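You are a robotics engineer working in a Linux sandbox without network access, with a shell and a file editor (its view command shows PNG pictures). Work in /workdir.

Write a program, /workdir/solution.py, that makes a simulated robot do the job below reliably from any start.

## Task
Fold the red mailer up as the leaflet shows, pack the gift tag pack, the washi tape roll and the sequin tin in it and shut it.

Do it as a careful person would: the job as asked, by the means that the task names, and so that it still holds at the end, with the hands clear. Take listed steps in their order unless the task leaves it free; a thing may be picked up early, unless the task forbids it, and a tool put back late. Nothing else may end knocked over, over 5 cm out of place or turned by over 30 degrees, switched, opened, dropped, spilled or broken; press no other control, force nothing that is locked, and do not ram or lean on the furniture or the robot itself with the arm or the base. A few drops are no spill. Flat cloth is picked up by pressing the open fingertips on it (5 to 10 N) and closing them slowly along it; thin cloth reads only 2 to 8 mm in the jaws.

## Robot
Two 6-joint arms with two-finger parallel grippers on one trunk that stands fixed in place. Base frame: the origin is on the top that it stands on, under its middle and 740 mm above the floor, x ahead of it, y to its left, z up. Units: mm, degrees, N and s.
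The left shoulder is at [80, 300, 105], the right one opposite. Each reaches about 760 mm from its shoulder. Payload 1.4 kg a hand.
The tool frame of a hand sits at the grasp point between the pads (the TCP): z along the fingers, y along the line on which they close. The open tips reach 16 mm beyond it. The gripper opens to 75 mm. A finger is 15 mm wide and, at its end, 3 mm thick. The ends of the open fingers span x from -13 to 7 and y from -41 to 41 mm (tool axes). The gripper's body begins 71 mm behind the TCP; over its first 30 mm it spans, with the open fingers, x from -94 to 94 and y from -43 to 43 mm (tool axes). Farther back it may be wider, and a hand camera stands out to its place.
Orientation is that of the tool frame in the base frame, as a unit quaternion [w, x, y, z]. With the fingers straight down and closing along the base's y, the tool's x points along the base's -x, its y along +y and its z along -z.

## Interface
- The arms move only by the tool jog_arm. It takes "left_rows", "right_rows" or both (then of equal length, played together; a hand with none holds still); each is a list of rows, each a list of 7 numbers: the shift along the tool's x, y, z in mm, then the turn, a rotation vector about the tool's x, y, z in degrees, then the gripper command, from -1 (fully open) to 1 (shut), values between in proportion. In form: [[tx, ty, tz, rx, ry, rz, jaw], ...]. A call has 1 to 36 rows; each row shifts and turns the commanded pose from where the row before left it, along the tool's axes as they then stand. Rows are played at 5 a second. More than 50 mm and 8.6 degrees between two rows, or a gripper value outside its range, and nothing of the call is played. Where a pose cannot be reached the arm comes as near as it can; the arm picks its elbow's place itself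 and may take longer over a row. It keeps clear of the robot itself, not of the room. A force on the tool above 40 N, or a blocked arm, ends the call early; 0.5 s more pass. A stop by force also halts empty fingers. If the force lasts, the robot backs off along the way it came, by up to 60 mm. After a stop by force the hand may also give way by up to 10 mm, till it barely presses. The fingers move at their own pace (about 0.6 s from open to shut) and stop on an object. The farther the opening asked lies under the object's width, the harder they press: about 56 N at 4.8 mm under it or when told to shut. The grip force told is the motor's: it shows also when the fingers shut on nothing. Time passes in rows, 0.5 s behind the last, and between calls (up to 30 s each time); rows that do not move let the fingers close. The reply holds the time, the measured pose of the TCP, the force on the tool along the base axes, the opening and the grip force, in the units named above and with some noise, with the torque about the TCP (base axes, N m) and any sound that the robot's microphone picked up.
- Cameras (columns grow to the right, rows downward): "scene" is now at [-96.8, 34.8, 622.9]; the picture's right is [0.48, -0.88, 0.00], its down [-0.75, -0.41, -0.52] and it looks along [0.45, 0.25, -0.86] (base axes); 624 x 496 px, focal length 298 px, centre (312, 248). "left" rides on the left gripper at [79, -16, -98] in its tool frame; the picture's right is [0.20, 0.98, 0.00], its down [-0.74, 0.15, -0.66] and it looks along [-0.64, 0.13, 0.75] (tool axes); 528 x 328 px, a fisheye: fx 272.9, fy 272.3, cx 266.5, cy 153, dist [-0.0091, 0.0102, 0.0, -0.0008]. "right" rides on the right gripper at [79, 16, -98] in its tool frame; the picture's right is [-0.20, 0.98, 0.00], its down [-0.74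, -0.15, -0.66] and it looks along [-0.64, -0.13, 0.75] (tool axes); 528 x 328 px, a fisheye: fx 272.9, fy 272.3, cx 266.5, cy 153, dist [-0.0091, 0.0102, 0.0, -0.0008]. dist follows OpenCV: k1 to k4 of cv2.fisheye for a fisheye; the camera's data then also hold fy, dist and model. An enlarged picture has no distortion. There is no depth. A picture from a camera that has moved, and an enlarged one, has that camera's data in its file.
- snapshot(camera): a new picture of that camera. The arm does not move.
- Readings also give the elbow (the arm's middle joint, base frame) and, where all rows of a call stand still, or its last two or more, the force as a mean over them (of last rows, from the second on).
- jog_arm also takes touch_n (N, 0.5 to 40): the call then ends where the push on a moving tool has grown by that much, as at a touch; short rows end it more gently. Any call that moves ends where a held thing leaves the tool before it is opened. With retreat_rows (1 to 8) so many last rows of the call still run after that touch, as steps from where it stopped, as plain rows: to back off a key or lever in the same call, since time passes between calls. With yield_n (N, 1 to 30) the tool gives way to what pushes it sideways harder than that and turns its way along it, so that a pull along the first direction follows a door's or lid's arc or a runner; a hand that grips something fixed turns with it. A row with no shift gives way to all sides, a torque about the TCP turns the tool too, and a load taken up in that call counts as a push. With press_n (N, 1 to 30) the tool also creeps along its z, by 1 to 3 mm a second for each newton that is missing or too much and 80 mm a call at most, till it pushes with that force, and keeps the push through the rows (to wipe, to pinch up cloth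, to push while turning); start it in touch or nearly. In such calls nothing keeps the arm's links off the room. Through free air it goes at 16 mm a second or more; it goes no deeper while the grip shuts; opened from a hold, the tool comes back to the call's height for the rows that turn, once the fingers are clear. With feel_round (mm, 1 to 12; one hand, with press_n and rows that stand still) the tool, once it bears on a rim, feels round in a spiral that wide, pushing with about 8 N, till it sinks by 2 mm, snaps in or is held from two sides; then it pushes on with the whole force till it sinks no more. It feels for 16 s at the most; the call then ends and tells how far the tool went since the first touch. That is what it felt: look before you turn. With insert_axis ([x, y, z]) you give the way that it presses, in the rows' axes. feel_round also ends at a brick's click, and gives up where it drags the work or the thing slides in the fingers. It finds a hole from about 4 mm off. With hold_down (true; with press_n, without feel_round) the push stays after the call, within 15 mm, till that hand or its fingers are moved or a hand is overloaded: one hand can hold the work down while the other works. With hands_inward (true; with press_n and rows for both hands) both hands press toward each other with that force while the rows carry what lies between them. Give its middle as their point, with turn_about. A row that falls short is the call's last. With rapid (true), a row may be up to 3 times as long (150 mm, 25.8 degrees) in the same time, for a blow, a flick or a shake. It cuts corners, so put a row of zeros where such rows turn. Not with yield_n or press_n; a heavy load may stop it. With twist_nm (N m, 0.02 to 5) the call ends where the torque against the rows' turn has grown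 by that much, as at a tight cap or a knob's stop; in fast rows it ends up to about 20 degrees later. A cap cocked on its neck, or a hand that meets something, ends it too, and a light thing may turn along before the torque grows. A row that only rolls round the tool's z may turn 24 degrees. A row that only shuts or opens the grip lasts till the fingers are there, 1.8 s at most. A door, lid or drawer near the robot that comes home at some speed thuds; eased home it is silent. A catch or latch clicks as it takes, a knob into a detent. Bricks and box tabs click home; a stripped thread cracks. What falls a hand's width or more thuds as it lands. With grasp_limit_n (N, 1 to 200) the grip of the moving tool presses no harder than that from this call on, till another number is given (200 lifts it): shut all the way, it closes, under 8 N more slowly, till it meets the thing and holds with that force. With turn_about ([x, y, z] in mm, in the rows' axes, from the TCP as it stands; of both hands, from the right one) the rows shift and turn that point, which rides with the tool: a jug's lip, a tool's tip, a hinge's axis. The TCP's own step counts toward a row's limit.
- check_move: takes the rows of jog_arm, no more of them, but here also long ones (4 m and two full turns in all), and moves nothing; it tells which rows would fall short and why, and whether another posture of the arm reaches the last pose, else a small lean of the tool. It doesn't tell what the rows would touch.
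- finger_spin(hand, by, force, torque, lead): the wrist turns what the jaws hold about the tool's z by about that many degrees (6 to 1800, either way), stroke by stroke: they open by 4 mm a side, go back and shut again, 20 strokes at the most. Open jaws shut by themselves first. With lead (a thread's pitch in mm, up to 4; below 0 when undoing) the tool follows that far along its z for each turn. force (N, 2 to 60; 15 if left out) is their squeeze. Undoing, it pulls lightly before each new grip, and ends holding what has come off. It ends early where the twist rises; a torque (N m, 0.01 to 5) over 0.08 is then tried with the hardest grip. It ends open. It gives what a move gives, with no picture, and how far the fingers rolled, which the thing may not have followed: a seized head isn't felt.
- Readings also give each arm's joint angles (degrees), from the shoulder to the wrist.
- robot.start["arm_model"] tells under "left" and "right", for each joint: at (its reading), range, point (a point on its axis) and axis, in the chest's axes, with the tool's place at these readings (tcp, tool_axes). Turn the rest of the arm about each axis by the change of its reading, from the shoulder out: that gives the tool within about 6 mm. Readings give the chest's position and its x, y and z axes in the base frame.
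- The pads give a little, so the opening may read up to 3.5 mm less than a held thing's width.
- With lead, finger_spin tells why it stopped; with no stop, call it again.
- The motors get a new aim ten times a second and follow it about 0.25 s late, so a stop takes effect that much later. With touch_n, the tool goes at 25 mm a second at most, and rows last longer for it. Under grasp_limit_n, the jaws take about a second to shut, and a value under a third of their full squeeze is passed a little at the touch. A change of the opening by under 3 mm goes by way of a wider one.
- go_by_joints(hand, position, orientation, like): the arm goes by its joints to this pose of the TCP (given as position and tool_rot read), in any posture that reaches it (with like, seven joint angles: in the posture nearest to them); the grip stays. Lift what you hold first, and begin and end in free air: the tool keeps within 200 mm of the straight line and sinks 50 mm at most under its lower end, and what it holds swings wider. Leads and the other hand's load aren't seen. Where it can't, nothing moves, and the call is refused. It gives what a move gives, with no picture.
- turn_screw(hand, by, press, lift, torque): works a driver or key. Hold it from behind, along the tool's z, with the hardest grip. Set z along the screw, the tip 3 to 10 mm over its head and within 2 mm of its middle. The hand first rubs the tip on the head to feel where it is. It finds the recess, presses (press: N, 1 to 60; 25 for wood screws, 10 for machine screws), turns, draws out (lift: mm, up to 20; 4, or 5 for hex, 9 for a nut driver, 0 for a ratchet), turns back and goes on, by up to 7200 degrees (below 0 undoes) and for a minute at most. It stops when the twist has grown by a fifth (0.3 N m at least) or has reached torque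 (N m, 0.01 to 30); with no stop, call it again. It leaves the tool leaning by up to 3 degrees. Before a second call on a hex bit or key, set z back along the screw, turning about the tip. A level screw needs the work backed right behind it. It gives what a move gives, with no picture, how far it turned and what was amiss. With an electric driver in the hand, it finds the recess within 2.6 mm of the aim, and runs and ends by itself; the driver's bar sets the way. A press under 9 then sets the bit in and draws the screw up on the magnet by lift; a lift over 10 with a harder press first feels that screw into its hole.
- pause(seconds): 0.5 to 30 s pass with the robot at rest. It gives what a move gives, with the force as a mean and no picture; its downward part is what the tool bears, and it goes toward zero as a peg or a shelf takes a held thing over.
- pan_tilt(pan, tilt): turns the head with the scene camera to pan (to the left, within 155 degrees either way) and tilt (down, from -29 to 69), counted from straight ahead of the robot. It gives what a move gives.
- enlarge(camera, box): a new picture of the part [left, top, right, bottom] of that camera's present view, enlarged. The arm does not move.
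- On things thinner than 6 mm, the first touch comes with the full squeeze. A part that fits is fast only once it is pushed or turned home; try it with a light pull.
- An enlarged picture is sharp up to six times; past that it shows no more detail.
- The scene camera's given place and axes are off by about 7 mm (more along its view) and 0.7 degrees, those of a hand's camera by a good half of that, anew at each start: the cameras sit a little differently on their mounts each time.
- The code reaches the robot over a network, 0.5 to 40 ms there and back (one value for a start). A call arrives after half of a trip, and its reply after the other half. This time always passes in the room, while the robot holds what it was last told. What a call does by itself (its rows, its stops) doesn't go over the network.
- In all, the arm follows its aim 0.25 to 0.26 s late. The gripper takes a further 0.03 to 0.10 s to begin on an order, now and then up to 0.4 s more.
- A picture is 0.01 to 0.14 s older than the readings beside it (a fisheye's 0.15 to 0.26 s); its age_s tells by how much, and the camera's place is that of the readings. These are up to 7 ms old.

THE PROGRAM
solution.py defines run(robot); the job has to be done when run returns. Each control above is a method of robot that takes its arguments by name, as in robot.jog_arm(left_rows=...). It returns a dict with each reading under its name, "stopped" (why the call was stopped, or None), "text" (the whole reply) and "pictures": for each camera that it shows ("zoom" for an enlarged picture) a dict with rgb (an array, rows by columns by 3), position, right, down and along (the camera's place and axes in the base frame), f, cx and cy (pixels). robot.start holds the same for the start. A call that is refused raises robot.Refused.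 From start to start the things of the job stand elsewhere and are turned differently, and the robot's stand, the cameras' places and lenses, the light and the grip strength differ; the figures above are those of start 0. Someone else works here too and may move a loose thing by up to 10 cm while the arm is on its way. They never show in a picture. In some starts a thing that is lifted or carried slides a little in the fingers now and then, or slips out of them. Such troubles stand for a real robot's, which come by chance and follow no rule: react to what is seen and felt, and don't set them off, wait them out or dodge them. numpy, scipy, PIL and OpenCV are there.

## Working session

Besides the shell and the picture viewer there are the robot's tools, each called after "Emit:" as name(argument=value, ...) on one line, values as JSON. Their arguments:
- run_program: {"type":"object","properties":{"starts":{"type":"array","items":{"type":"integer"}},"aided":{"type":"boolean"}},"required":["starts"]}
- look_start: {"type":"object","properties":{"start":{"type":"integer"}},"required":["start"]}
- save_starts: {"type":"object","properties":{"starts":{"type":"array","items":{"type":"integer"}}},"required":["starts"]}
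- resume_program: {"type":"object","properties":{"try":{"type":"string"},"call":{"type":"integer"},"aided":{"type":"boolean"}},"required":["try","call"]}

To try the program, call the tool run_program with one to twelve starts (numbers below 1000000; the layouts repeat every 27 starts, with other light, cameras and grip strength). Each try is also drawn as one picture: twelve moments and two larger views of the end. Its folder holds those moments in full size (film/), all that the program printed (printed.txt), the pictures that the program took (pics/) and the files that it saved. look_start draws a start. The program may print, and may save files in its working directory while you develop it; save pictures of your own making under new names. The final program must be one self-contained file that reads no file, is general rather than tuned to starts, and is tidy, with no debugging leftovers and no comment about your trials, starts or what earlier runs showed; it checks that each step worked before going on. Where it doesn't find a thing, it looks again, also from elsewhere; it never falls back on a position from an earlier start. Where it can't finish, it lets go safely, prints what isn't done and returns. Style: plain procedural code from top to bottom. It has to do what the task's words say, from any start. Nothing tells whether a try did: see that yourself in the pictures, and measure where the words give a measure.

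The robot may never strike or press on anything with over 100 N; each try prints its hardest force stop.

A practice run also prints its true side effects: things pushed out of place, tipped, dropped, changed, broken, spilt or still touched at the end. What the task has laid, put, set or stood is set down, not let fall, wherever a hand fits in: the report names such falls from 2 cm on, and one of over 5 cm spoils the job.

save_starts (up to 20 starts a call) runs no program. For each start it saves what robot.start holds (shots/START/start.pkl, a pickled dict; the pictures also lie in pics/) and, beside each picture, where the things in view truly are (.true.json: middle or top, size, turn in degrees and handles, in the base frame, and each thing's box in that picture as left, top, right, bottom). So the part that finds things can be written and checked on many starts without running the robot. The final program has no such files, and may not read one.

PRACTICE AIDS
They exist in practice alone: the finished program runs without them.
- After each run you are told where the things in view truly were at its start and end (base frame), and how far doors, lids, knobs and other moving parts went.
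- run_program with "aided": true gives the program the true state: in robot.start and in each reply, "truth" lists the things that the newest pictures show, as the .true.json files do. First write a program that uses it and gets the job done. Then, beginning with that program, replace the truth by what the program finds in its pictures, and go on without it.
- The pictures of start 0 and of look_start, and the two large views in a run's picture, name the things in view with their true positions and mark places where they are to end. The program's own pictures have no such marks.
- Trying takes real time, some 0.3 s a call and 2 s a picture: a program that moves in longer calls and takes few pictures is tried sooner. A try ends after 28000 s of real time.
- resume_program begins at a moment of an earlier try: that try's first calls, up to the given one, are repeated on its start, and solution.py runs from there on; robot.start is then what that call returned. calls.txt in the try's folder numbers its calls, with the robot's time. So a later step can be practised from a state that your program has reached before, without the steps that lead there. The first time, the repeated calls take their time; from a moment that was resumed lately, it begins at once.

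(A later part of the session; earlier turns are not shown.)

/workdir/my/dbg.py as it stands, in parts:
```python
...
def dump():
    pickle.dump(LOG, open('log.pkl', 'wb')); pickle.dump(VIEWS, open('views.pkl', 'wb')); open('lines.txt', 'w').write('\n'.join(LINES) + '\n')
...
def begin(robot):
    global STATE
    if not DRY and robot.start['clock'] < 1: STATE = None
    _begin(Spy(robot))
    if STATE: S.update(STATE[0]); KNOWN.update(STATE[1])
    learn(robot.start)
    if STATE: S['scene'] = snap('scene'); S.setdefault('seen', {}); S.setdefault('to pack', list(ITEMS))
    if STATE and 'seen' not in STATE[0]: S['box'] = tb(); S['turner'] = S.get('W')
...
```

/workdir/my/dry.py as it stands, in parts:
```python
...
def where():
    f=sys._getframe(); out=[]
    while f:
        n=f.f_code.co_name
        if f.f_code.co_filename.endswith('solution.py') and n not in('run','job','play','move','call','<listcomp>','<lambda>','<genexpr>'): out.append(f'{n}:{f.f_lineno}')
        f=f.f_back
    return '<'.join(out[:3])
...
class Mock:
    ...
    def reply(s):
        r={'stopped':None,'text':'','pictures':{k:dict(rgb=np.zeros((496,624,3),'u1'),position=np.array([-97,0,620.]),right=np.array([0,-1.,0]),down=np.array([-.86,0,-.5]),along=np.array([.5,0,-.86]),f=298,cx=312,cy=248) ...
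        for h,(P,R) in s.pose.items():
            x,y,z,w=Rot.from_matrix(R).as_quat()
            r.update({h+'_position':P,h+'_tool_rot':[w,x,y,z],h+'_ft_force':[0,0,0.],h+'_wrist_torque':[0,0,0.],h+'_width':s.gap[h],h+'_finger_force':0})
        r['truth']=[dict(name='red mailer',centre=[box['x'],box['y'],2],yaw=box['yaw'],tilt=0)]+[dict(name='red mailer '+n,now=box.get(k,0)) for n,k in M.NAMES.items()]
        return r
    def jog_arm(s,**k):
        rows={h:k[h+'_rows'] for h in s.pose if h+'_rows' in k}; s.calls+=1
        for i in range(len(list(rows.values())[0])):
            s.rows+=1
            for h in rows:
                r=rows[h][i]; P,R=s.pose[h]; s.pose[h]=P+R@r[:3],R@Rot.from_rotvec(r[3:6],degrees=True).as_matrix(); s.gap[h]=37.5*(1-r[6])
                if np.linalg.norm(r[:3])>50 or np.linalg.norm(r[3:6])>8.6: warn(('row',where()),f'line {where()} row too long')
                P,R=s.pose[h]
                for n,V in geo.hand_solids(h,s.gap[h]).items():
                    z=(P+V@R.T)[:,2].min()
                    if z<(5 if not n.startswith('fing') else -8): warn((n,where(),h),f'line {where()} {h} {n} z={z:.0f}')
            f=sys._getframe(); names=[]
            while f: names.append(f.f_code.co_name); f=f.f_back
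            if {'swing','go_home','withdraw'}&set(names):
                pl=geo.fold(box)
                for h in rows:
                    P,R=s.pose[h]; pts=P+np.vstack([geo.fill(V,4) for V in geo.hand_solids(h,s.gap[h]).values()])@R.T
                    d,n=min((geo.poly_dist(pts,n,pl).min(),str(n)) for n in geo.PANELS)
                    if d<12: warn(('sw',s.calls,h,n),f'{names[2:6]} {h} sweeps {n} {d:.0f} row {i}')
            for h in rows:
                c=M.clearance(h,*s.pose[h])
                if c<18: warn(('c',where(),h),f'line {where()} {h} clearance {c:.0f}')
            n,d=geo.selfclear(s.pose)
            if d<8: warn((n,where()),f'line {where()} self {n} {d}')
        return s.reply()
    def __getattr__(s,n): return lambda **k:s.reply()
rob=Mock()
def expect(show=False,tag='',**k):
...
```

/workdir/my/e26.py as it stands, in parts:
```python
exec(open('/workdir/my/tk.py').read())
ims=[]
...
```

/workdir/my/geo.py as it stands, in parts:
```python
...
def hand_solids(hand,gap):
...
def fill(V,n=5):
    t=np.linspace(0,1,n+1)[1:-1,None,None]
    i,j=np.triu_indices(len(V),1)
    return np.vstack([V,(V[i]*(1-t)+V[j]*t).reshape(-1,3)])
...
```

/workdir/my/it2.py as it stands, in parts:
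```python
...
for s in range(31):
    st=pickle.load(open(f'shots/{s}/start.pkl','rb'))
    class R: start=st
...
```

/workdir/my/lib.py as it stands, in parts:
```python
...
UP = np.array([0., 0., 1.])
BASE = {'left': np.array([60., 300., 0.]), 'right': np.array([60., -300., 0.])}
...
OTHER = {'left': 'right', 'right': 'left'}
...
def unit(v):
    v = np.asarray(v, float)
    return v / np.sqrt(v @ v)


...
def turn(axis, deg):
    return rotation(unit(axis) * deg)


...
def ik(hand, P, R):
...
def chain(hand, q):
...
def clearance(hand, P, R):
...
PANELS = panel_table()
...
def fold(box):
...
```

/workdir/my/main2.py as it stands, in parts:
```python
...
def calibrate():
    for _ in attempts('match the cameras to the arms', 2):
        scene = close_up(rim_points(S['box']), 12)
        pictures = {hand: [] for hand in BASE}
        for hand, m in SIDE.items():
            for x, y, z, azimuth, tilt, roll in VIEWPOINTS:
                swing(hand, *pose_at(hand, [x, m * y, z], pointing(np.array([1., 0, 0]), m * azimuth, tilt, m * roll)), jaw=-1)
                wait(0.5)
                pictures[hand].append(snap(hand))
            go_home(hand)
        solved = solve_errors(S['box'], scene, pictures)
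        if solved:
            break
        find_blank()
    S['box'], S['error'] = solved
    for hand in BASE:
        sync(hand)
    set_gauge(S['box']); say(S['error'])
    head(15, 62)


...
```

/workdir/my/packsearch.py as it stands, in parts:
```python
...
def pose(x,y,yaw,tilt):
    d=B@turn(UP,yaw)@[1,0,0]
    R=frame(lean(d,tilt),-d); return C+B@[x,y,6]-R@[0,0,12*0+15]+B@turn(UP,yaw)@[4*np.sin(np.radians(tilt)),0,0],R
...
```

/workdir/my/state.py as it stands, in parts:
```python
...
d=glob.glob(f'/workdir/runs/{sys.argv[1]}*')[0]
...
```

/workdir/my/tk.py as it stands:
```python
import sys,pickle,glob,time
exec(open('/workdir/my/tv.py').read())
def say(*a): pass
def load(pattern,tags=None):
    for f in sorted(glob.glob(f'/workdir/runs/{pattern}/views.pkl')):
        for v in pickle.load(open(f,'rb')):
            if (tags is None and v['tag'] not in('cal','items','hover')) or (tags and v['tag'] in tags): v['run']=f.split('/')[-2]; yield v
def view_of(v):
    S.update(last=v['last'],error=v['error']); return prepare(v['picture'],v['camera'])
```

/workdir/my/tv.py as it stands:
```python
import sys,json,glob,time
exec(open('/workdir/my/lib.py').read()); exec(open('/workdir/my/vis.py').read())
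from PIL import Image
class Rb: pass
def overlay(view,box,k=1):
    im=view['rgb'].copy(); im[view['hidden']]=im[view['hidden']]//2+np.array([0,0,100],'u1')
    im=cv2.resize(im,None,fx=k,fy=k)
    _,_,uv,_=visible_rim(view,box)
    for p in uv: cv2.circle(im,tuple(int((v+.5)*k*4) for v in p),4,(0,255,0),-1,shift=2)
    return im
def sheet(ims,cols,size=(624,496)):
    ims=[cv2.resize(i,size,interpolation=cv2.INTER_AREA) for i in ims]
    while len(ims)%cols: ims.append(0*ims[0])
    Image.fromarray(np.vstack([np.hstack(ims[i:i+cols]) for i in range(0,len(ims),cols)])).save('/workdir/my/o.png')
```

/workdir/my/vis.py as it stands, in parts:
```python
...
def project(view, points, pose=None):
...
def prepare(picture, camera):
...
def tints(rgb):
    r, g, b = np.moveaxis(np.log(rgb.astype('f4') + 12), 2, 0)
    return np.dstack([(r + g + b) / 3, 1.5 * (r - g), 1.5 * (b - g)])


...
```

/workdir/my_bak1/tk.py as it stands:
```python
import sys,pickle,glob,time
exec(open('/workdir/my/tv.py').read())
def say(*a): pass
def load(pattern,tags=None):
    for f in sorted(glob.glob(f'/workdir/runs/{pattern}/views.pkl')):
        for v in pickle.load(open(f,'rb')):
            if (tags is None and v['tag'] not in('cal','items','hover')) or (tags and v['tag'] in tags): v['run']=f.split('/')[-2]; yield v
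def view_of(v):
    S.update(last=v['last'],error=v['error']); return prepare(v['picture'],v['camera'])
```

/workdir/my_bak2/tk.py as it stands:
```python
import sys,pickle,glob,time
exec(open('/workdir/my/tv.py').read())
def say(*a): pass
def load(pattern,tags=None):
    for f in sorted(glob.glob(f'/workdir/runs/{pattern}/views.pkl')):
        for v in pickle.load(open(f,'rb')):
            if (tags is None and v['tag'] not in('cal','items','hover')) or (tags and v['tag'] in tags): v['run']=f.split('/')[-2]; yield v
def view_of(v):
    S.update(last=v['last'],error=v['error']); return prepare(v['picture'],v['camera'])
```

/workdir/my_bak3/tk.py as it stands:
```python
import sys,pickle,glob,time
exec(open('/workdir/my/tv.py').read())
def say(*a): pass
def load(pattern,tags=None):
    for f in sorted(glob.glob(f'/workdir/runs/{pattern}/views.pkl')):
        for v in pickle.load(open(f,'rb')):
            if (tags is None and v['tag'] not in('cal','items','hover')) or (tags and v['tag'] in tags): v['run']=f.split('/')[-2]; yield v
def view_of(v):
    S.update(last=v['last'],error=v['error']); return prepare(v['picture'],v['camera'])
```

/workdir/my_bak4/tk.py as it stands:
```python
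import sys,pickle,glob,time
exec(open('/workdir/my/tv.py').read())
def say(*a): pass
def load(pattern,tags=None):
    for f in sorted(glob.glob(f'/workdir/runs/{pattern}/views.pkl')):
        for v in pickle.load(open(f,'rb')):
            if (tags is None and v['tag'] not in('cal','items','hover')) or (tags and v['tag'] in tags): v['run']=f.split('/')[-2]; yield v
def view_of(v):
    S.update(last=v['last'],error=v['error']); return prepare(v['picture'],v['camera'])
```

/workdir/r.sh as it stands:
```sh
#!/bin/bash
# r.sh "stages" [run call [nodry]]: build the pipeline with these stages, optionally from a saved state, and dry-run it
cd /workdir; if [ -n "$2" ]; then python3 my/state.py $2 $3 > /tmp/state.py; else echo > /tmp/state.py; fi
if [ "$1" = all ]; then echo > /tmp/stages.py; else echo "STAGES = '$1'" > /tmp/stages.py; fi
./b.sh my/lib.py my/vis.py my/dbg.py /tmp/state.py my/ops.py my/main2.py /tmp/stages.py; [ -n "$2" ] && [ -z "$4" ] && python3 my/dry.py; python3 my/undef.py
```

View /workdir/my/o.png

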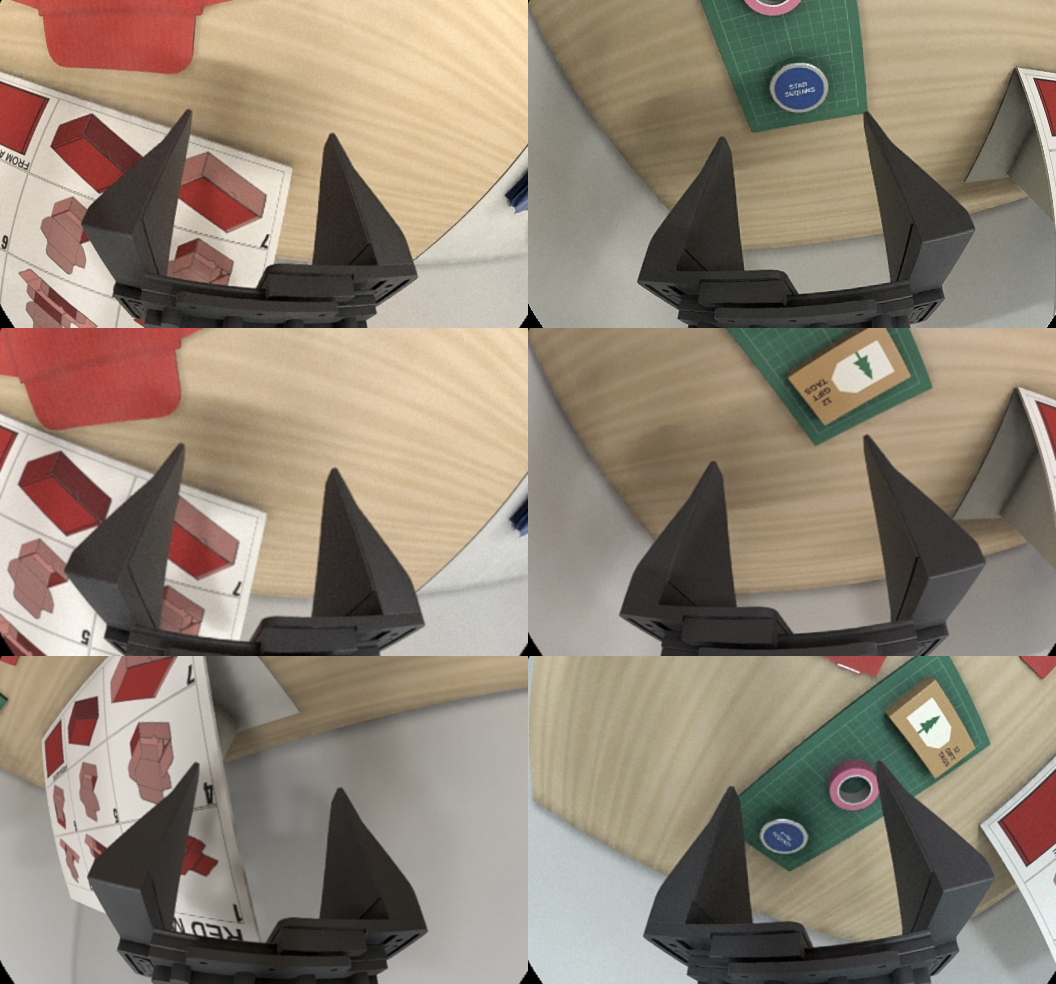

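```bash
cd /workdir; ./r.sh "back_up ears side1 side2 packing wings close" 079_start27 107 x; python3 - <<'E'
s=open('my/dry.py').read()
a=s.index("            f=sys._getframe(); names=[]"); b=s.index("        return s.reply()\n    def __getattr__")
s=s[:a]+"""            f=sys._getframe(); names=[]
            while f: names.append(f.f_code.co_name); f=f.f_back
            for h in rows: REC.append((tuple(names),h,*s.pose[h],s.gap[h],dict(box)))
"""+s[b:]
s=s.replace("rob=Mock()","REC=[];rob=Mock()")+"\npickle.dump(REC,open(sys.argv[2] if len(sys.argv)>2 else '/tmp/rec.pkl','wb'))\n"
open('my/rec.py','w').write(s)
E
time python3 my/rec.py; cat > my/fe.py <<'E'
import sys,pickle,json;sys.path.insert(0,'/workdir/my')
import geo; from lib import *
from collections import OrderedDict
REC=pickle.load(open('/tmp/rec.pkl','rb'))
OPS='flip pin_floor lift_lid crease_back carry hold_wall fold_ear square_back roll_side comb_side lock_side place nudge withdraw bend_wings crease_wings hold_box fold_tuck back_stop look_across shut press_home'.split()
ops=OrderedDict()
for i,(names,h,P,R,gap,box) in enumerate(REC):
    op=next((n for n in names if n in OPS),None)
    if not op: continue
    if {'swing','go_home','leave'}&set(names) and i+1<len(REC) and REC[i+1][0]==names: continue
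    if op in('bend_wings','crease_wings') and names[1]=='call' and 'move' not in names and 'both' not in names: continue
    B=turn(UP,box['yaw']); ops.setdefault((op,h),[]).append((B.T@(P-[box['x'],box['y'],0]),B.T@R,gap))
def thin(l):
    out=[l[0]]
    for p in l:
        if all(np.linalg.norm(p[0]-q[0])>22 or np.trace(p[1].T@q[1])<2.95 for q in out): out.append(p)
    return out
ops={k:thin(v) for k,v in ops.items()}
def things(s):
    t=json.load(open(f'/workdir/shots/{s}/pics/000_scene.true.json')); t=t if isinstance(t,list) else t['things']
    return {x['name']:x for x in t}
def leaf_d(T,p):
    l=T['mailer leaflet']; q=(p-[*l['centre'][:2],0])@turn(UP,l['yaw'])
    n=unit([0,-265,193]); d=np.stack([(q-[0,-96.5,0])@n,abs(q[:,0])-210,q[:,2]-265,q[:,1]-96],1)
    return np.where((d>0).any(1),np.linalg.norm(np.maximum(d,0),axis=1),d.max(1))
def board_d(T,p):
    l=T['small kit board']; q=(p-[*l['centre'][:2],0])@turn(UP,l['yaw'])
    f=lambda h:(lambda d:np.where((d>0).any(1),np.linalg.norm(np.maximum(d,0),axis=1),d.max(1)))(abs(q)-h)
    return np.minimum(f([60,140,6]),f([40,115,22]))
def evalop(T,op,h,x,y,yaw):
    B=turn(UP,yaw); c=np.array([x,y,0.]); sl=cl=lf=bd=po=999
    for P,R,gap in ops[op,h]:
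        P,R=c+B@P,B@R
        sl=min(sl,ik(h,P,R)[1]); cl=min(cl,clearance(h,P,R))
        pts=P+np.vstack(list(geo.hand_solids(h,gap).values()))@R.T
        j=chain(h,ik(h,P,R)[0])[2]; arm=np.vstack([np.linspace(j[2],j[3],6),np.linspace(j[3],j[4],3)])
        lf=min(lf,leaf_d(T,pts).min(),leaf_d(T,arm).min()-40); bd=min(bd,board_d(T,pts).min())
        po=min(po,(np.hypot(pts[:,0]+0.15*pts[:,2],pts[:,1])-30).min())
    return np.array([sl,cl,lf,bd,po])
def blank(T,box):
    pts=np.vstack([geo.fill(t+PANELS[n][3]@R.T,3) for n,(R,t) in fold(box).items()])
    return round(leaf_d(T,pts).min()),round(board_d(T,pts*[1,1,0]).min())
E
cat > /tmp/a.py <<'E'
exec(open('/workdir/my/fe.py').read())
print({k:len(v) for k,v in ops.items()})
for s,cands in [(7,[(275,0,270),(275,30,270)]),(8,[(275,0,270),(275,50,270),(265,50,262)])]:
    T=things(s)
    for c in cands:
        print(s,c,'blank',blank(T,dict(x=c[0],y=c[1],yaw=c[2],front=85,back=85)))
        for k in ops:
            if k[0] in OPS[5:]:
                e=evalop(T,*k,*c)
                if e[0]<2 or e[1]<25 or e[2:].min()<20: print('   ',k,e.round())
E
python3 /tmp/a.py
```

```text
!! line flip:882<tried:1516<raise_back:1647 right fing-1 z=-10
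!! line flip:900<tried:1516<raise_back:1647 right fing+1 z=-14
!! line flip:902<tried:1516<raise_back:1647 right fing+1 z=-8
done
calls 314 rows 1905
{('flip', 'right'): 8, ('pin_floor', 'left'): 3, ('lift_lid', 'right'): 14, ('crease_back', 'right'): 24, ('carry', 'left'): 11, ('hold_wall', 'right'): 3, ('fold_ear', 'left'): 22, ('hold_wall', 'left'): 3, ('fold_ear', 'right'): 22, ('square_back', 'right'): 5, ('roll_side', 'right'): 14, ('roll_side', 'left'): 14, ('comb_side', 'right'): 3, ('lock_side', 'right'): 4, ('square_back', 'left'): 5, ('comb_side', 'left'): 3, ('lock_side', 'left'): 4, ('place', 'left'): 25, ('nudge', 'left'): 4, ('withdraw', 'left'): 13, ('bend_wings', 'left'): 13, ('bend_wings', 'right'): 16, ('crease_wings', 'left'): 5, ('crease_wings', 'right'): 5, ('hold_box', 'right'): 8, ('fold_tuck', 'left'): 10, ('back_stop', 'right'): 4, ('look_across', 'left'): 1, ('shut', 'left'): 18, ('press_home', 'left'): 6, ('press_home', 'right'): 1}
7 (275, 0, 270) blank (91, 2)
    ('fold_ear', 'left') [ 14.  15.  52. 291. 178.]
    ('fold_ear', 'right') [ 14.  15. 117.  -3. 178.]
    ('roll_side', 'right') [ 16.  39. 186.   2. 138.]
    ('back_stop', 'right') [-19. 109.  25.  29. 333.]
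7 (275, 30, 270) blank (90, 32)
    ('fold_ear', 'left') [  0.   7.  56. 321. 190.]
    ('fold_ear', 'right') [ 16.  28.  97.   8. 167.]
    ('roll_side', 'right') [ 23.  44. 185.   2. 129.]
    ('bend_wings', 'left') [ 11.  24. 161. 285. 170.]
    ('crease_wings', 'left') [ -2. 116. 157. 353. 312.]
    ('back_stop', 'right') [-16. 116.  21.  38. 330.]
8 (275, 0, 270) blank (75, -6)
    ('fold_ear', 'left') [ 14.  15.  61. 251. 178.]
    ('fold_ear', 'right') [ 14.  15.  92.  -6. 178.]
    ('roll_side', 'right') [ 16.  39. 166.  -4. 138.]
    ('back_stop', 'right') [-19. 109.   3.  19. 333.]
8 (275, 50, 270) blank (70, 24)
    ('fold_ear', 'left') [-10.   3.  71. 298. 199.]
    ('fold_ear', 'right') [ 16.  36.  57.  18. 161.]
    ('square_back', 'right') [ 29. 135.   5.  35. 271.]
    ('roll_side', 'right') [ 28.  42. 149.   2. 126.]
    ('place', 'left') [ 23.  18. 117. 202.  91.]
    ('bend_wings', 'left') [  5.  14. 167. 312. 176.]
    ('bend_wings', 'right') [ -0.  63. 112.  95. 151.]
    ('crease_wings', 'left') [-11. 107. 159. 321. 319.]
    ('fold_tuck', 'left') [ -6. 135. 176. 336. 257.]
    ('back_stop', 'right') [-14. 120.  -1.  30. 330.]
    ('press_home', 'right') [ 11. 168.  16.  58. 312.]
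8 (265, 50, 262) blank (90, 34)
    ('fold_ear', 'left') [-17.  21.  49. 293. 205.]
    ('fold_ear', 'right') [  9. -16.  91.  13. 133.]
    ('roll_side', 'right') [ 25. -10. 182.   2. 106.]
    ('roll_side', 'left') [  1.  51. 117. 314. 146.]
    ('place', 'left') [ 26.  10. 126. 205.  80.]
    ('bend_wings', 'left') [ -2.  20. 157. 324. 172.]
    ('bend_wings', 'right') [-14.  28. 138.  95. 129.]
    ('crease_wings', 'left') [-19. 107. 153. 310. 316.]
    ('hold_box', 'right') [ 27.   7. 200. 134. 123.]
    ('fold_tuck', 'left') [-19. 114. 159. 325. 264.]
    ('look_across', 'left') [  2.  72. 271. 469. 272.]
real	0m3.545s
user	0m3.526s
sys	0m0.151s
```

```bash
cd /workdir; cat >> my/fe.py <<'E'
Mx=np.diag([-1.,1,1]); My=np.diag([1.,-1,1])
for (op,h),l in list(ops.items()):
    if (op,OTHER[h]) not in ops: ops[op,OTHER[h]]=[(Mx@P,Mx@R@My,g) for P,R,g in l]
up=lambda m:{('outer',m):90,('top',m):90,('inner',m):90}
ears={('front ear',1):90,('front ear',-1):90,('back ear',1):90,('back ear',-1):90}
G={'earL':([('fold_ear','left'),('hold_wall','right')],dict(front=85,back=85)),
   'earR':([('fold_ear','right'),('hold_wall','left')],dict(front=85,back=85)),
   'sideR':([(o,'right') for o in('square_back','roll_side','comb_side','lock_side')]+[('hold_wall','left')],dict(front=85,back=85)|ears),
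   'sideL':([(o,'left') for o in('square_back','roll_side','comb_side','lock_side')]+[('hold_wall','right')],dict(front=85,back=85)|ears|up(1)),
   'packR':([(o,'right') for o in('place','nudge','withdraw')],None),
   'wings':([(o,h) for o in('bend_wings','crease_wings') for h in BASE],None),
   'tuck':([('hold_box','right'),('fold_tuck','left')],None),
   'shut':([('back_stop','right'),('shut','left'),('press_home','left'),('look_across','left')],None),
   'shutM':([('back_stop','left'),('shut','right'),('press_home','right'),('look_across','right')],None),
   'backR':([('pin_floor','left'),('lift_lid','right'),('crease_back','right')],dict(front=40)),
   'backL':([('pin_floor','right'),('lift_lid','left'),('crease_back','left')],dict(front=40))}
def group(T,g,c):
    l,shape=G[g]; e=np.min([evalop(T,*k,*c) for k in l],0)
    b=blank(T,dict(x=c[0],y=c[1],yaw=c[2])|shape) if shape else (99,99)
    return np.r_[e,b]
def merit(e): return min(3*e[0]+10,e[1]-8,e[2]-5,4*e[3]+8,e[4]-5,e[5],e[6]+5)
def search(T,g,c0,n=260,seed=0):
    rng=np.random.default_rng(seed); f=lambda c:min(merit(group(T,g,c)),25)-0.01*np.linalg.norm((c-c0)*[1,1,3])
    c0=np.array(c0,float); pop=[(f(c0),c0)]
    for i in range(n):
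        pop.sort(key=lambda a:-a[0]); c=pop[rng.integers(min(3,len(pop)))][1]+rng.normal(size=3)*np.array([30,50,14])*(1.3-1.2*i/n)
        pop.append((f(c),c))
    return max(pop,key=lambda a:a[0])[1].round()
NOM={'earL':(275,0,270),'earR':(275,0,270),'sideR':(275,0,270),'sideL':(275,0,270),'packR':(275,0,270),'wings':(275,0,270),'tuck':(285,-15,270),'shut':(268,-10,252),'shutM':(268,10,288),'backR':(272,97,185),'backL':(272,-97,355)}
E
cat > /tmp/a.py <<'E'
exec(open('/workdir/my/fe.py').read())
np.set_printoptions(suppress=True)
for s in map(int,sys.argv[1:]):
    T=things(s)
    for g,c in NOM.items():
        b=search(T,g,c,160); print(s,g,'nom',group(T,g,c).round().astype(int),'| best',b.astype(int),group(T,g,b).round().astype(int),flush=True)
E
export OMP_NUM_THREADS=1; time (python3 /tmp/a.py 7 8 > /tmp/o1 & python3 /tmp/a.py 12 > /tmp/o2; wait); echo "slack clear leaf board pole | blank leaf, board"; cat /tmp/o1 /tmp/o2
```

```text
slack clear leaf board pole | blank leaf, board
7 earL nom [ 14  15  52  87 114  91   2] | best [303  22 269] [  7  37  29 102 143  70  25]
7 earR nom [ 14  15 117  -3 117  91   2] | best [280  37 270] [ 17  36  90   6 128  85  39]
7 sideR nom [ 16  39  70   2 104  91   2] | best [277   9 269] [ 19  39  65   2 100  90  12]
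7 sideL nom [ 16  39  30  87 104  91  94] | best [268  -4 269] [16 38 32 88 99 96 89]
7 packR nom [ 20  62 124  53  92  99  99] | best [275   0 270] [ 20  62 124  53  92  99  99]
7 wings nom [  9  34 138  52 159  99  99] | best [275   0 270] [  9  34 138  52 159  99  99]
7 tuck nom [  8  41 151  81 163  99  99] | best [285 -15 270] [  8  41 151  81 163  99  99]
7 shut nom [  4 114  71  20  29  99  99] | best [274 -10 254] [  5 114  61  21  35  99  99]
7 shutM nom [-37  70  13  90 111  99  99] | best [199   6 280] [ 6 36 88 69 45 99 99]
7 backR nom [  7  57  65   5 184 -34  22] | best [203  98 190] [  5  29 109   7 123  23  20]
7 backL nom [  7  57  80  46 184  -6  20] | best [ 263 -104  352] [  6  48  74  40 180  13   7]
8 earL nom [ 14  15  61 102 114  75  -6] | best [224  -7 257] [ -1  18  51 141  62 119   2]
8 earR nom [ 14  15  92  -6 117  75  -6] | best [291  56 270] [ 19  53  45  18 144  57  24]
8 sideR nom [ 16  39  42  -4 104  75  -6] | best [280 139 253] [  5  39  27  19 113 101 124]
8 sideL nom [ 16  39  34 102 104  75  54] | best [275   0 270] [ 16  39  34 102 104  75  54]
8 packR nom [ 20  62 111  55  92  99  99] | best [275   0 270] [ 20  62 111  55  92  99  99]
8 wings nom [  9  34 115  52 159  99  99] | best [275   0 270] [  9  34 115  52 159  99  99]
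8 tuck nom [  8  41 154  84 163  99  99] | best [285 -15 270] [  8  41 154  84 163  99  99]
8 shut nom [  4 114  41  19  29  99  99] | best [270 -20 253] [  5 118  43  14  31  99  99]
8 shutM nom [-37  70  -5  40 111  99  99] | best [199   6 280] [ 6 36 61 50 45 99 99]
8 backR nom [  7  57  44   3 184 -38  -6] | best [201  96 191] [  4  26  89   3 123  20  18]
8 backL nom [  7  57  73  26 184 -33  -9] | best [191 -60 349] [ -3  11 129  64 111   0  17]
12 earL nom [ 14  15 -67 149 114 -29   8] | best [ 250 -141  285] [  7  12  14 119  57  86  -1]
12 earR nom [ 14  15 121  12 117 -29   8] | best [193  77 301] [ 5 44 43 26 50 72 58]
12 sideR nom [ 16  39 113  17 104 -29   8] | best [211   3 284] [  8  39 103  26  49  50  28]
12 sideL nom [ 16  39 -74 149 104 -29  22] | best [ 243 -131  284] [  3  12  11 132  80  82   1]
12 packR nom [20 62 97 96 92 99 99] | best [275   0 270] [20 62 97 96 92 99 99]
12 wings nom [  9  34 -11  69 159  99  99] | best [265   0 275] [  5  16  13  63 143  99  99]
12 tuck nom [  8  41  29 139 163  99  99] | best [280 -19 270] [  7  37  34 141 158  99  99]
12 shut nom [  4 114  67  22  29  99  99] | best [274 -10 254] [  5 114  67  21  35  99  99]
12 shutM nom [-37  70 -60  18 111  99  99] | best [144  91 291] [  2  27  19 126  37  99  99]
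12 backR nom [  7  57 -12  12 184 -82  -6] | best [357 -41 158] [  1  -1   3  25 235 -17 -22]
12 backL nom [  7  57 -66  38 184 -45 -22] | best [ 246 -131  366] [  1  -9  -6  49 109  11 -22]
real	1m9.408s
user	1m43.945s
sys	0m0.141s
```

```bash
cd /workdir; for r in runs/081_start{42,44,50,37,40,41}; do grep -E "^(blank|touch|slid)" $r/lines.txt | cut -c1-110; echo; done
```

```text
blank (296,144,103)  0.97 230.00 true (305,146,103) 
touch l -0,9,6 F -0,-2,10 w0 (305,146,103) 
slid l -83,46,6 F 5,0,3 w0 (280,41,96) 
blank (271,39,96)  0.93 256.00 true (280,41,96) 

blank (310,178,115)  1.04 -138.00 true (291,175,115) 
touch l -5,-18,3 F -0,-0,8 w0 (291,175,115) 
slid l -59,25,3 F 4,-0,2 w0 (258,52,104) 
blank (270,51,105)  0.99 -138.00 true (258,51,104) 
touch l -4,-10,2 F -2,-1,7 w0 (258,51,104) 
slid l -25,3,2 F 4,0,3 w0 (241,0,99) 
blank (253,-2,100)  0.97 -125.00 true (241,0,99) 

blank (296,93,53)  0.98 213.00 true (293,93,53) 
touch l 2,-2,4 F 0,-2,9 w0 (293,93,53) 
slid l -55,-20,4 F 3,3,3 w0 (250,-2,45) 
blank (253,-1,45)  0.99 209.00 true (250,-2,45) 

blank (250,171,56)  0.95 79.00 true (248,168,57) 
touch l 4,1,3 F -0,-2,11 w0 (248,168,57) 
slid l -53,-42,3 F 3,5,3 w0 (260,44,50) 
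blank (259,47,50)  1.03 111.00 true (260,43,50) 

blank (240,124,123)  0.98 18.00 true (238,126,123) 
touch l -2,0,3 F -2,-1,10 w0 (238,126,123) 
slid l -59,23,3 F 6,-0,7 w0 (259,-6,113) 
blank (259,-9,114)  0.99 5.00 true (259,-6,113) 

blank (246,104,120)  0.98 7.00 true (245,110,120) 
touch l -5,2,4 F -2,0,10 w0 (245,110,120) 
slid l -60,21,4 F 7,-1,4 w0 (261,3,113) 
blank (261,-3,112)  1.01 40.00 true (261,3,113) 
```

```bash
cd /workdir; cat > /tmp/a.py <<'E'
exec(open('/workdir/my/tk.py').read())
def things(s):
    t=json.load(open(f'/workdir/shots/{s}/pics/000_scene.true.json')); t=t if isinstance(t,list) else t['things']
    return {x['name']:x for x in t}
ims=[]
for s in (7,8,12,5):
    r=pickle.load(open(f'shots/{s}/start.pkl','rb')); rb=Rb(); rb.start=r; begin(rb)
    v=prepare(r['pictures']['scene'],'scene'); l=things(s)['mailer leaflet']
    U,V=np.meshgrid(np.arange(-260,260.),np.arange(370,-50,-1.))
    P=np.stack([U,-96.5+V*193/328,V*265/328],-1)@turn(UP,l['yaw']).T+[*l['centre'][:2],0]
    uv=project(v,P.reshape(-1,3)).reshape(*U.shape,2).astype('f4')
    im=cv2.remap(v['rgb'],uv,None,cv2.INTER_CUBIC)
    cv2.rectangle(im,(50,42),(470,370),(0,255,0),1)
    for u in range(-200,201,50): cv2.putText(im,str(u),(u+250,390),0,.35,(0,0,255),1); cv2.line(im,(u+260,370),(u+260,378),(0,0,255))
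    for w in range(0,330,50): cv2.putText(im,str(w),(20,374-w),0,.35,(0,0,255),1); cv2.line(im,(44,370-w),(50,370-w),(0,0,255))
    ims.append(im)
sheet(ims,2,(520,420))
E
python3 /tmp/a.py
```

```text
Traceback (most recent call last):
  File "/tmp/a.py", line 8, in <module>
    v=prepare(r['pictures']['scene'],'scene'); l=things(s)['mailer leaflet']
                                                 ~~~~~~~~~^^^^^^^^^^^^^^^^^^
KeyError: 'mailer leaflet'
```

View /workdir/my/o.png

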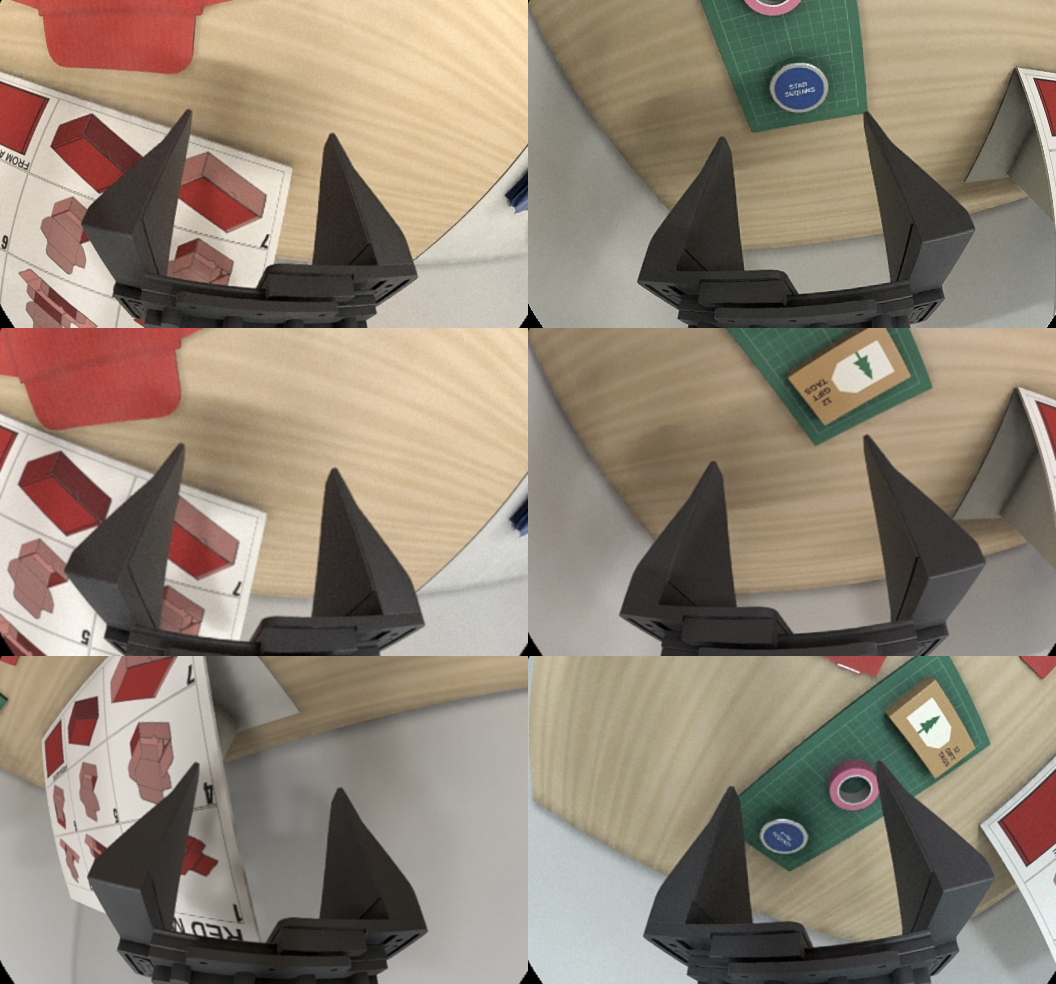

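Emit:
save_starts(starts=[34,35,39,61,62,66,88,89,93])

```text
shots/34: start.pkl, pics/000_scene.true.json, pics/000_right.true.json, pics/000_left.true.json
shots/35: start.pkl, pics/000_scene.true.json, pics/000_right.true.json, pics/000_left.true.json
shots/39: start.pkl, pics/000_scene.true.json, pics/000_right.true.json, pics/000_left.true.json
shots/61: start.pkl, pics/000_scene.true.json, pics/000_right.true.json, pics/000_left.true.json
shots/62: start.pkl, pics/000_scene.true.json, pics/000_right.true.json, pics/000_left.true.json
shots/66: start.pkl, pics/000_scene.true.json, pics/000_right.true.json, pics/000_left.true.json
shots/88: start.pkl, pics/000_scene.true.json, pics/000_right.true.json, pics/000_left.true.json
shots/89: start.pkl, pics/000_scene.true.json, pics/000_right.true.json, pics/000_left.true.json
shots/93: start.pkl, pics/000_scene.true.json, pics/000_right.true.json, pics/000_left.true.json
```

```bash
cd /workdir; sed -i 's/(7,8,12,5)/(7,8,12,35)/' /tmp/a.py; python3 /tmp/a.py
```

```text
(no output)
```

View /workdir/my/o.png

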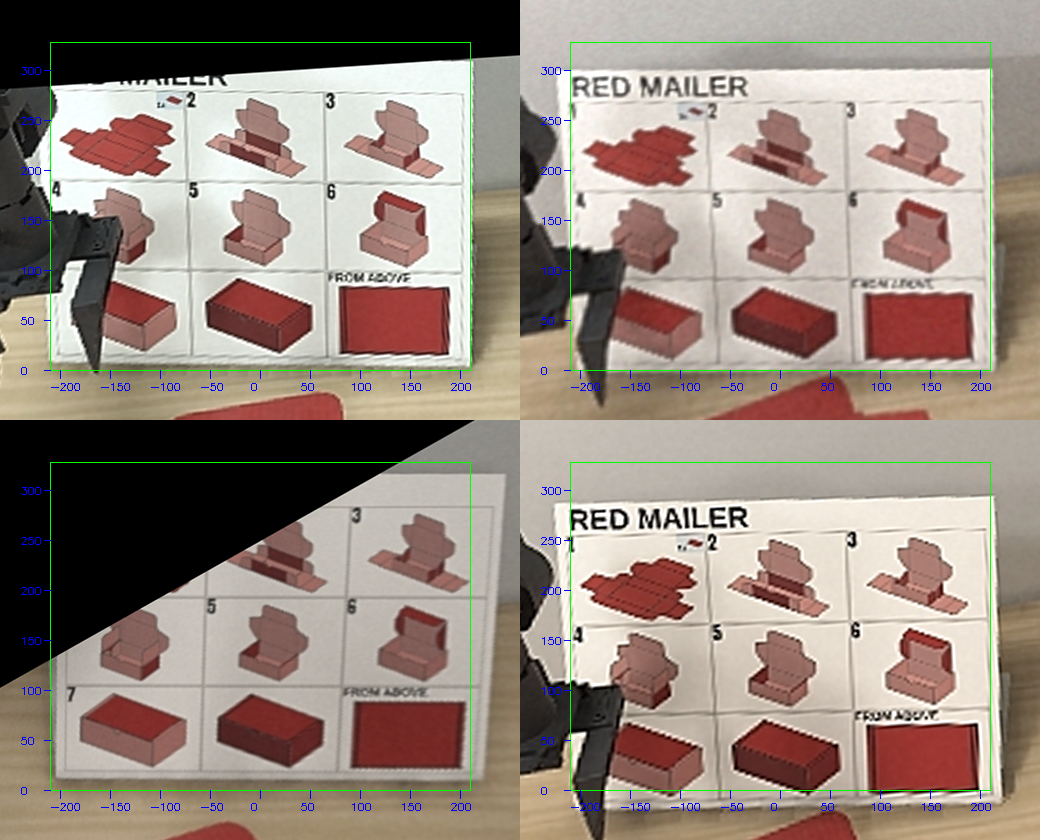

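```bash
cd /workdir; cp -r my my_bak5; cat >> my/vis.py <<'E'


def sampled(view, image, points):
    u, v = project(view, points.reshape(-1, 3)).T
    return map_coordinates(image, [v, u], order=0).reshape(points.shape[:-1])


def locate_leaflet(view):
    light, red, blue = np.moveaxis(tints(view['rgb']), 2, 0)
    shown = (blue > -0.25) & ~view['hidden']
    ink, paper = (cv2.blur(part.astype('f4'), (3, 3)) for part in (shown & (red > 0.3), shown & (abs(red) < 0.2) & (light > 4.6)))
    drawings = [(u + du, v + dv) for u in (-137, 0, 137) for v in (48, 134, 222) for du, dv in [(-22, -10), (22, -10), (0, 14)]]
    gutters = [(u, v) for u in (-203, -69, 69, 203) for v in (8, 50, 94, 138, 182, 226, 270)] + [(u, v) for u in (-137, 0, 137) for v in (5, 92, 180)]

    def best(xs, ys, yaws):
        places, results = np.array([(x, y, 0) for x in xs for y in ys]), []
        for yaw in yaws:
            on_sheet = lambda spots: places[:, None] + np.array([(u, 0.47 * v, 0.88 * v) for u, v in spots]) @ turn(UP, yaw).T
            score = sampled(view, ink, on_sheet(drawings)).mean(1) * sampled(view, paper, on_sheet(gutters)).mean(1)
            results.append((score.max(), *places[score.argmax(), :2], yaw))
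        return max(results)

    score, x, y, yaw = best(range(200, 650, 15), range(-450, 451, 15), range(-170, -9, 5))
    score, x, y, yaw = best(range(x - 15, x + 16, 3), range(y - 15, y + 16, 3), range(yaw - 4, yaw + 5))
    say('leaflet', round(score, 2), x, y, yaw)
    return (np.array([x, y, 0]), turn(UP, yaw)) if score > 0.3 else None


def locate_board(view):
    grid = np.moveaxis(np.mgrid[-200:700:4, -750:750:4, 6:7][..., 0], 0, 2)
    green = sampled(view, tints(view['rgb'])[..., 1] < -0.35, grid) & ~sampled(view, view['hidden'], grid)
    green = cv2.morphologyEx(green.astype('u1'), cv2.MORPH_OPEN, np.ones((3, 3))) > 0
    if green.sum() < 200:
        return None
    (x, y), size, yaw = cv2.minAreaRect(grid[green][:, :2].astype('f4'))
    return np.array([x, y, 0]), turn(UP, yaw), np.array(size) / 2
E
cat > /tmp/a.py <<'E'
exec(open('/workdir/my/tk.py').read())
np.set_printoptions(precision=0,suppress=True)
def things(s):
    t=json.load(open(f'/workdir/shots/{s}/pics/000_scene.true.json')); t=t if isinstance(t,list) else t['things']
    return {x['name']:x for x in t}
for s in [7,8,12,34,35,39,61,62,66,88,89,93,*range(7),9,10,11,*range(13,27)]:
    r=pickle.load(open(f'shots/{s}/start.pkl','rb')); rb=Rb(); rb.start=r; begin(rb)
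    v=prepare(r['pictures']['scene'],'scene'); T=things(s); l=T.get('mailer leaflet'); b=T.get('small kit board')
    out=[]; say=lambda *a:out.extend(a[1:]); t=time.time()
    locate_leaflet(v); B=locate_board(v)
    print(s,*out,'|',l and (l['centre'][:2]+turn(UP,l['yaw'])[:2,1]*-96.5,l['yaw']),'| B',B and (B[0][:2],round(np.degrees(np.arctan2(B[1][1,0],B[1][0,0]))),B[2]),b and (b['centre'][:2],b['yaw']),'%.1f'%(time.time()-t))
E
python3 /tmp/a.py
```

```text
7 0.78 497 153 -102 | (array([478., 149.]), -99.0) | B (array([ 334., -294.]), 89, array([ 59., 139.])) ([335.0, -295.0], 89.0) 0.2
8 0.88 476 126 -106 | (array([475., 130.]), -105.0) | B (array([ 299., -280.]), 20, array([134.,  57.])) ([306.0, -280.0], -69.0) 0.2
12 0.69 440 66 -49 | (array([418.,  59.]), -48.0) | B (array([ 461., -242.]), 32, array([ 59., 112.])) ([465.0, -260.0], 32.0) 0.2
34 0.64 497 153 -99 | (array([478., 149.]), -99.0) | B (array([ 338., -298.]), 0, array([138.,  56.])) ([335.0, -295.0], 89.0) 0.2
35 0.82 458 126 -106 | (array([475., 130.]), -105.0) | B (array([ 289., -286.]), 21, array([135.,  59.])) ([306.0, -280.0], -69.0) 0.2
39 0.89 422 54 -46 | (array([418.,  59.]), -48.0) | B (array([ 452., -254.]), 32, array([ 56., 120.])) ([465.0, -260.0], 32.0) 0.2
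61 0.78 509 144 -100 | (array([478., 149.]), -99.0) | B (array([ 344., -313.]), 88, array([ 59., 142.])) ([335.0, -295.0], 89.0) 0.2
62 0.84 482 135 -107 | (array([475., 130.]), -105.0) | B (array([ 301., -268.]), 19, array([132.,  55.])) ([306.0, -280.0], -69.0) 0.2
66 0.79 416 78 -46 | (array([418.,  59.]), -48.0) | B (array([ 449., -238.]), 31, array([ 57., 129.])) ([465.0, -260.0], 32.0) 0.2
88 0.74 506 159 -102 | (array([478., 149.]), -99.0) | B (array([ 345., -289.]), 89, array([ 55., 138.])) ([335.0, -295.0], 89.0) 0.2
89 0.27 494 147 -105 | (array([475., 130.]), -105.0) | B (array([ 309., -274.]), 21, array([138.,  57.])) ([306.0, -280.0], -69.0) 0.2
93 0.79 437 54 -49 | (array([418.,  59.]), -48.0) | B (array([ 455., -249.]), 31, array([ 57., 112.])) ([465.0, -260.0], 32.0) 0.2
0 0.15 287 165 -164 | None | B (array([228., 618.]), 34, array([59., 73.])) ([248.0, 565.0], 34.0) 0.2
1 0.04 272 -78 -29 | None | B (array([110., 511.]), 12, array([104.,  59.])) None 0.2
2 0.16 299 237 -174 | None | B (array([204., 623.]), 43, array([139.,  58.])) None 0.2
3 0.2 230 216 -166 | None | B (array([ 90., 554.]), 0, array([134.,  56.])) None 0.2
4 0.29 185 186 -155 | None | B (array([ 88., 550.]), 43, array([ 59., 101.])) None 0.2
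5 0.24 335 246 -171 | None | B (array([164., 588.]), 16, array([ 57., 114.])) None 0.2
6 0.06 230 282 -160 | None | B (array([ 39., 580.]), 30, array([ 55., 132.])) None 0.2
9 0.08 215 249 -143 | None | B (array([ 86., 543.]), 55, array([141.,  58.])) None 0.2
10 0.13 257 222 -166 | None | B (array([183., 588.]), 59, array([54., 66.])) ([252.0, 550.0], 57.0) 0.2
11 0.01 254 459 -100 | None | B (array([ 57., 537.]), 63, array([100.,  56.])) None 0.2
13 0.01 200 291 -169 | None | B None None 0.2
14 0.25 299 -12 -6 | None | B (array([183., 570.]), 2, array([ 57., 106.])) ([186.0, 529.0], 2.0) 0.2
15 0.23 347 201 -170 | None | B (array([125.,  39.]), 83, array([623.,  64.])) None 0.2
16 0.12 215 21 -61 | None | B (array([101., 617.]), 84, array([ 56., 137.])) None 0.2
17 0.06 335 243 -161 | None | B (array([103., 592.]), 33, array([ 55., 131.])) None 0.3
18 0.07 197 147 -152 | None | B (array([215., 592.]), 58, array([139.,  58.])) ([213.0, 582.0], 148.0) 0.3
19 0.09 272 192 -153 | None | B (array([ 81., 590.]), 36, array([ 54., 132.])) None 0.2
20 0.21 188 243 -165 | None | B (array([ 67., 563.]), 4, array([131.,  54.])) None 0.2
21 0.22 224 141 -149 | None | B (array([207., 569.]), 67, array([139.,  59.])) None 0.2
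22 0.16 338 240 -159 | (array([-45., 307.]), 86.0) | B None ([345.0, 596.0], -118.0) 0.2
23 0.3 185 183 -169 | None | B None ([235.0, 480.0], 165.0) 0.2
24 0.05 212 291 -146 | None | B (array([116., 610.]), 80, array([130.,  56.])) None 0.2
25 0.08 227 -15 -36 | None | B (array([127., 549.]), 75, array([132.,  55.])) None 0.2
26 0.23 209 120 -159 | None | B (array([102., 548.]), 45, array([136.,  57.])) None 0.2
```

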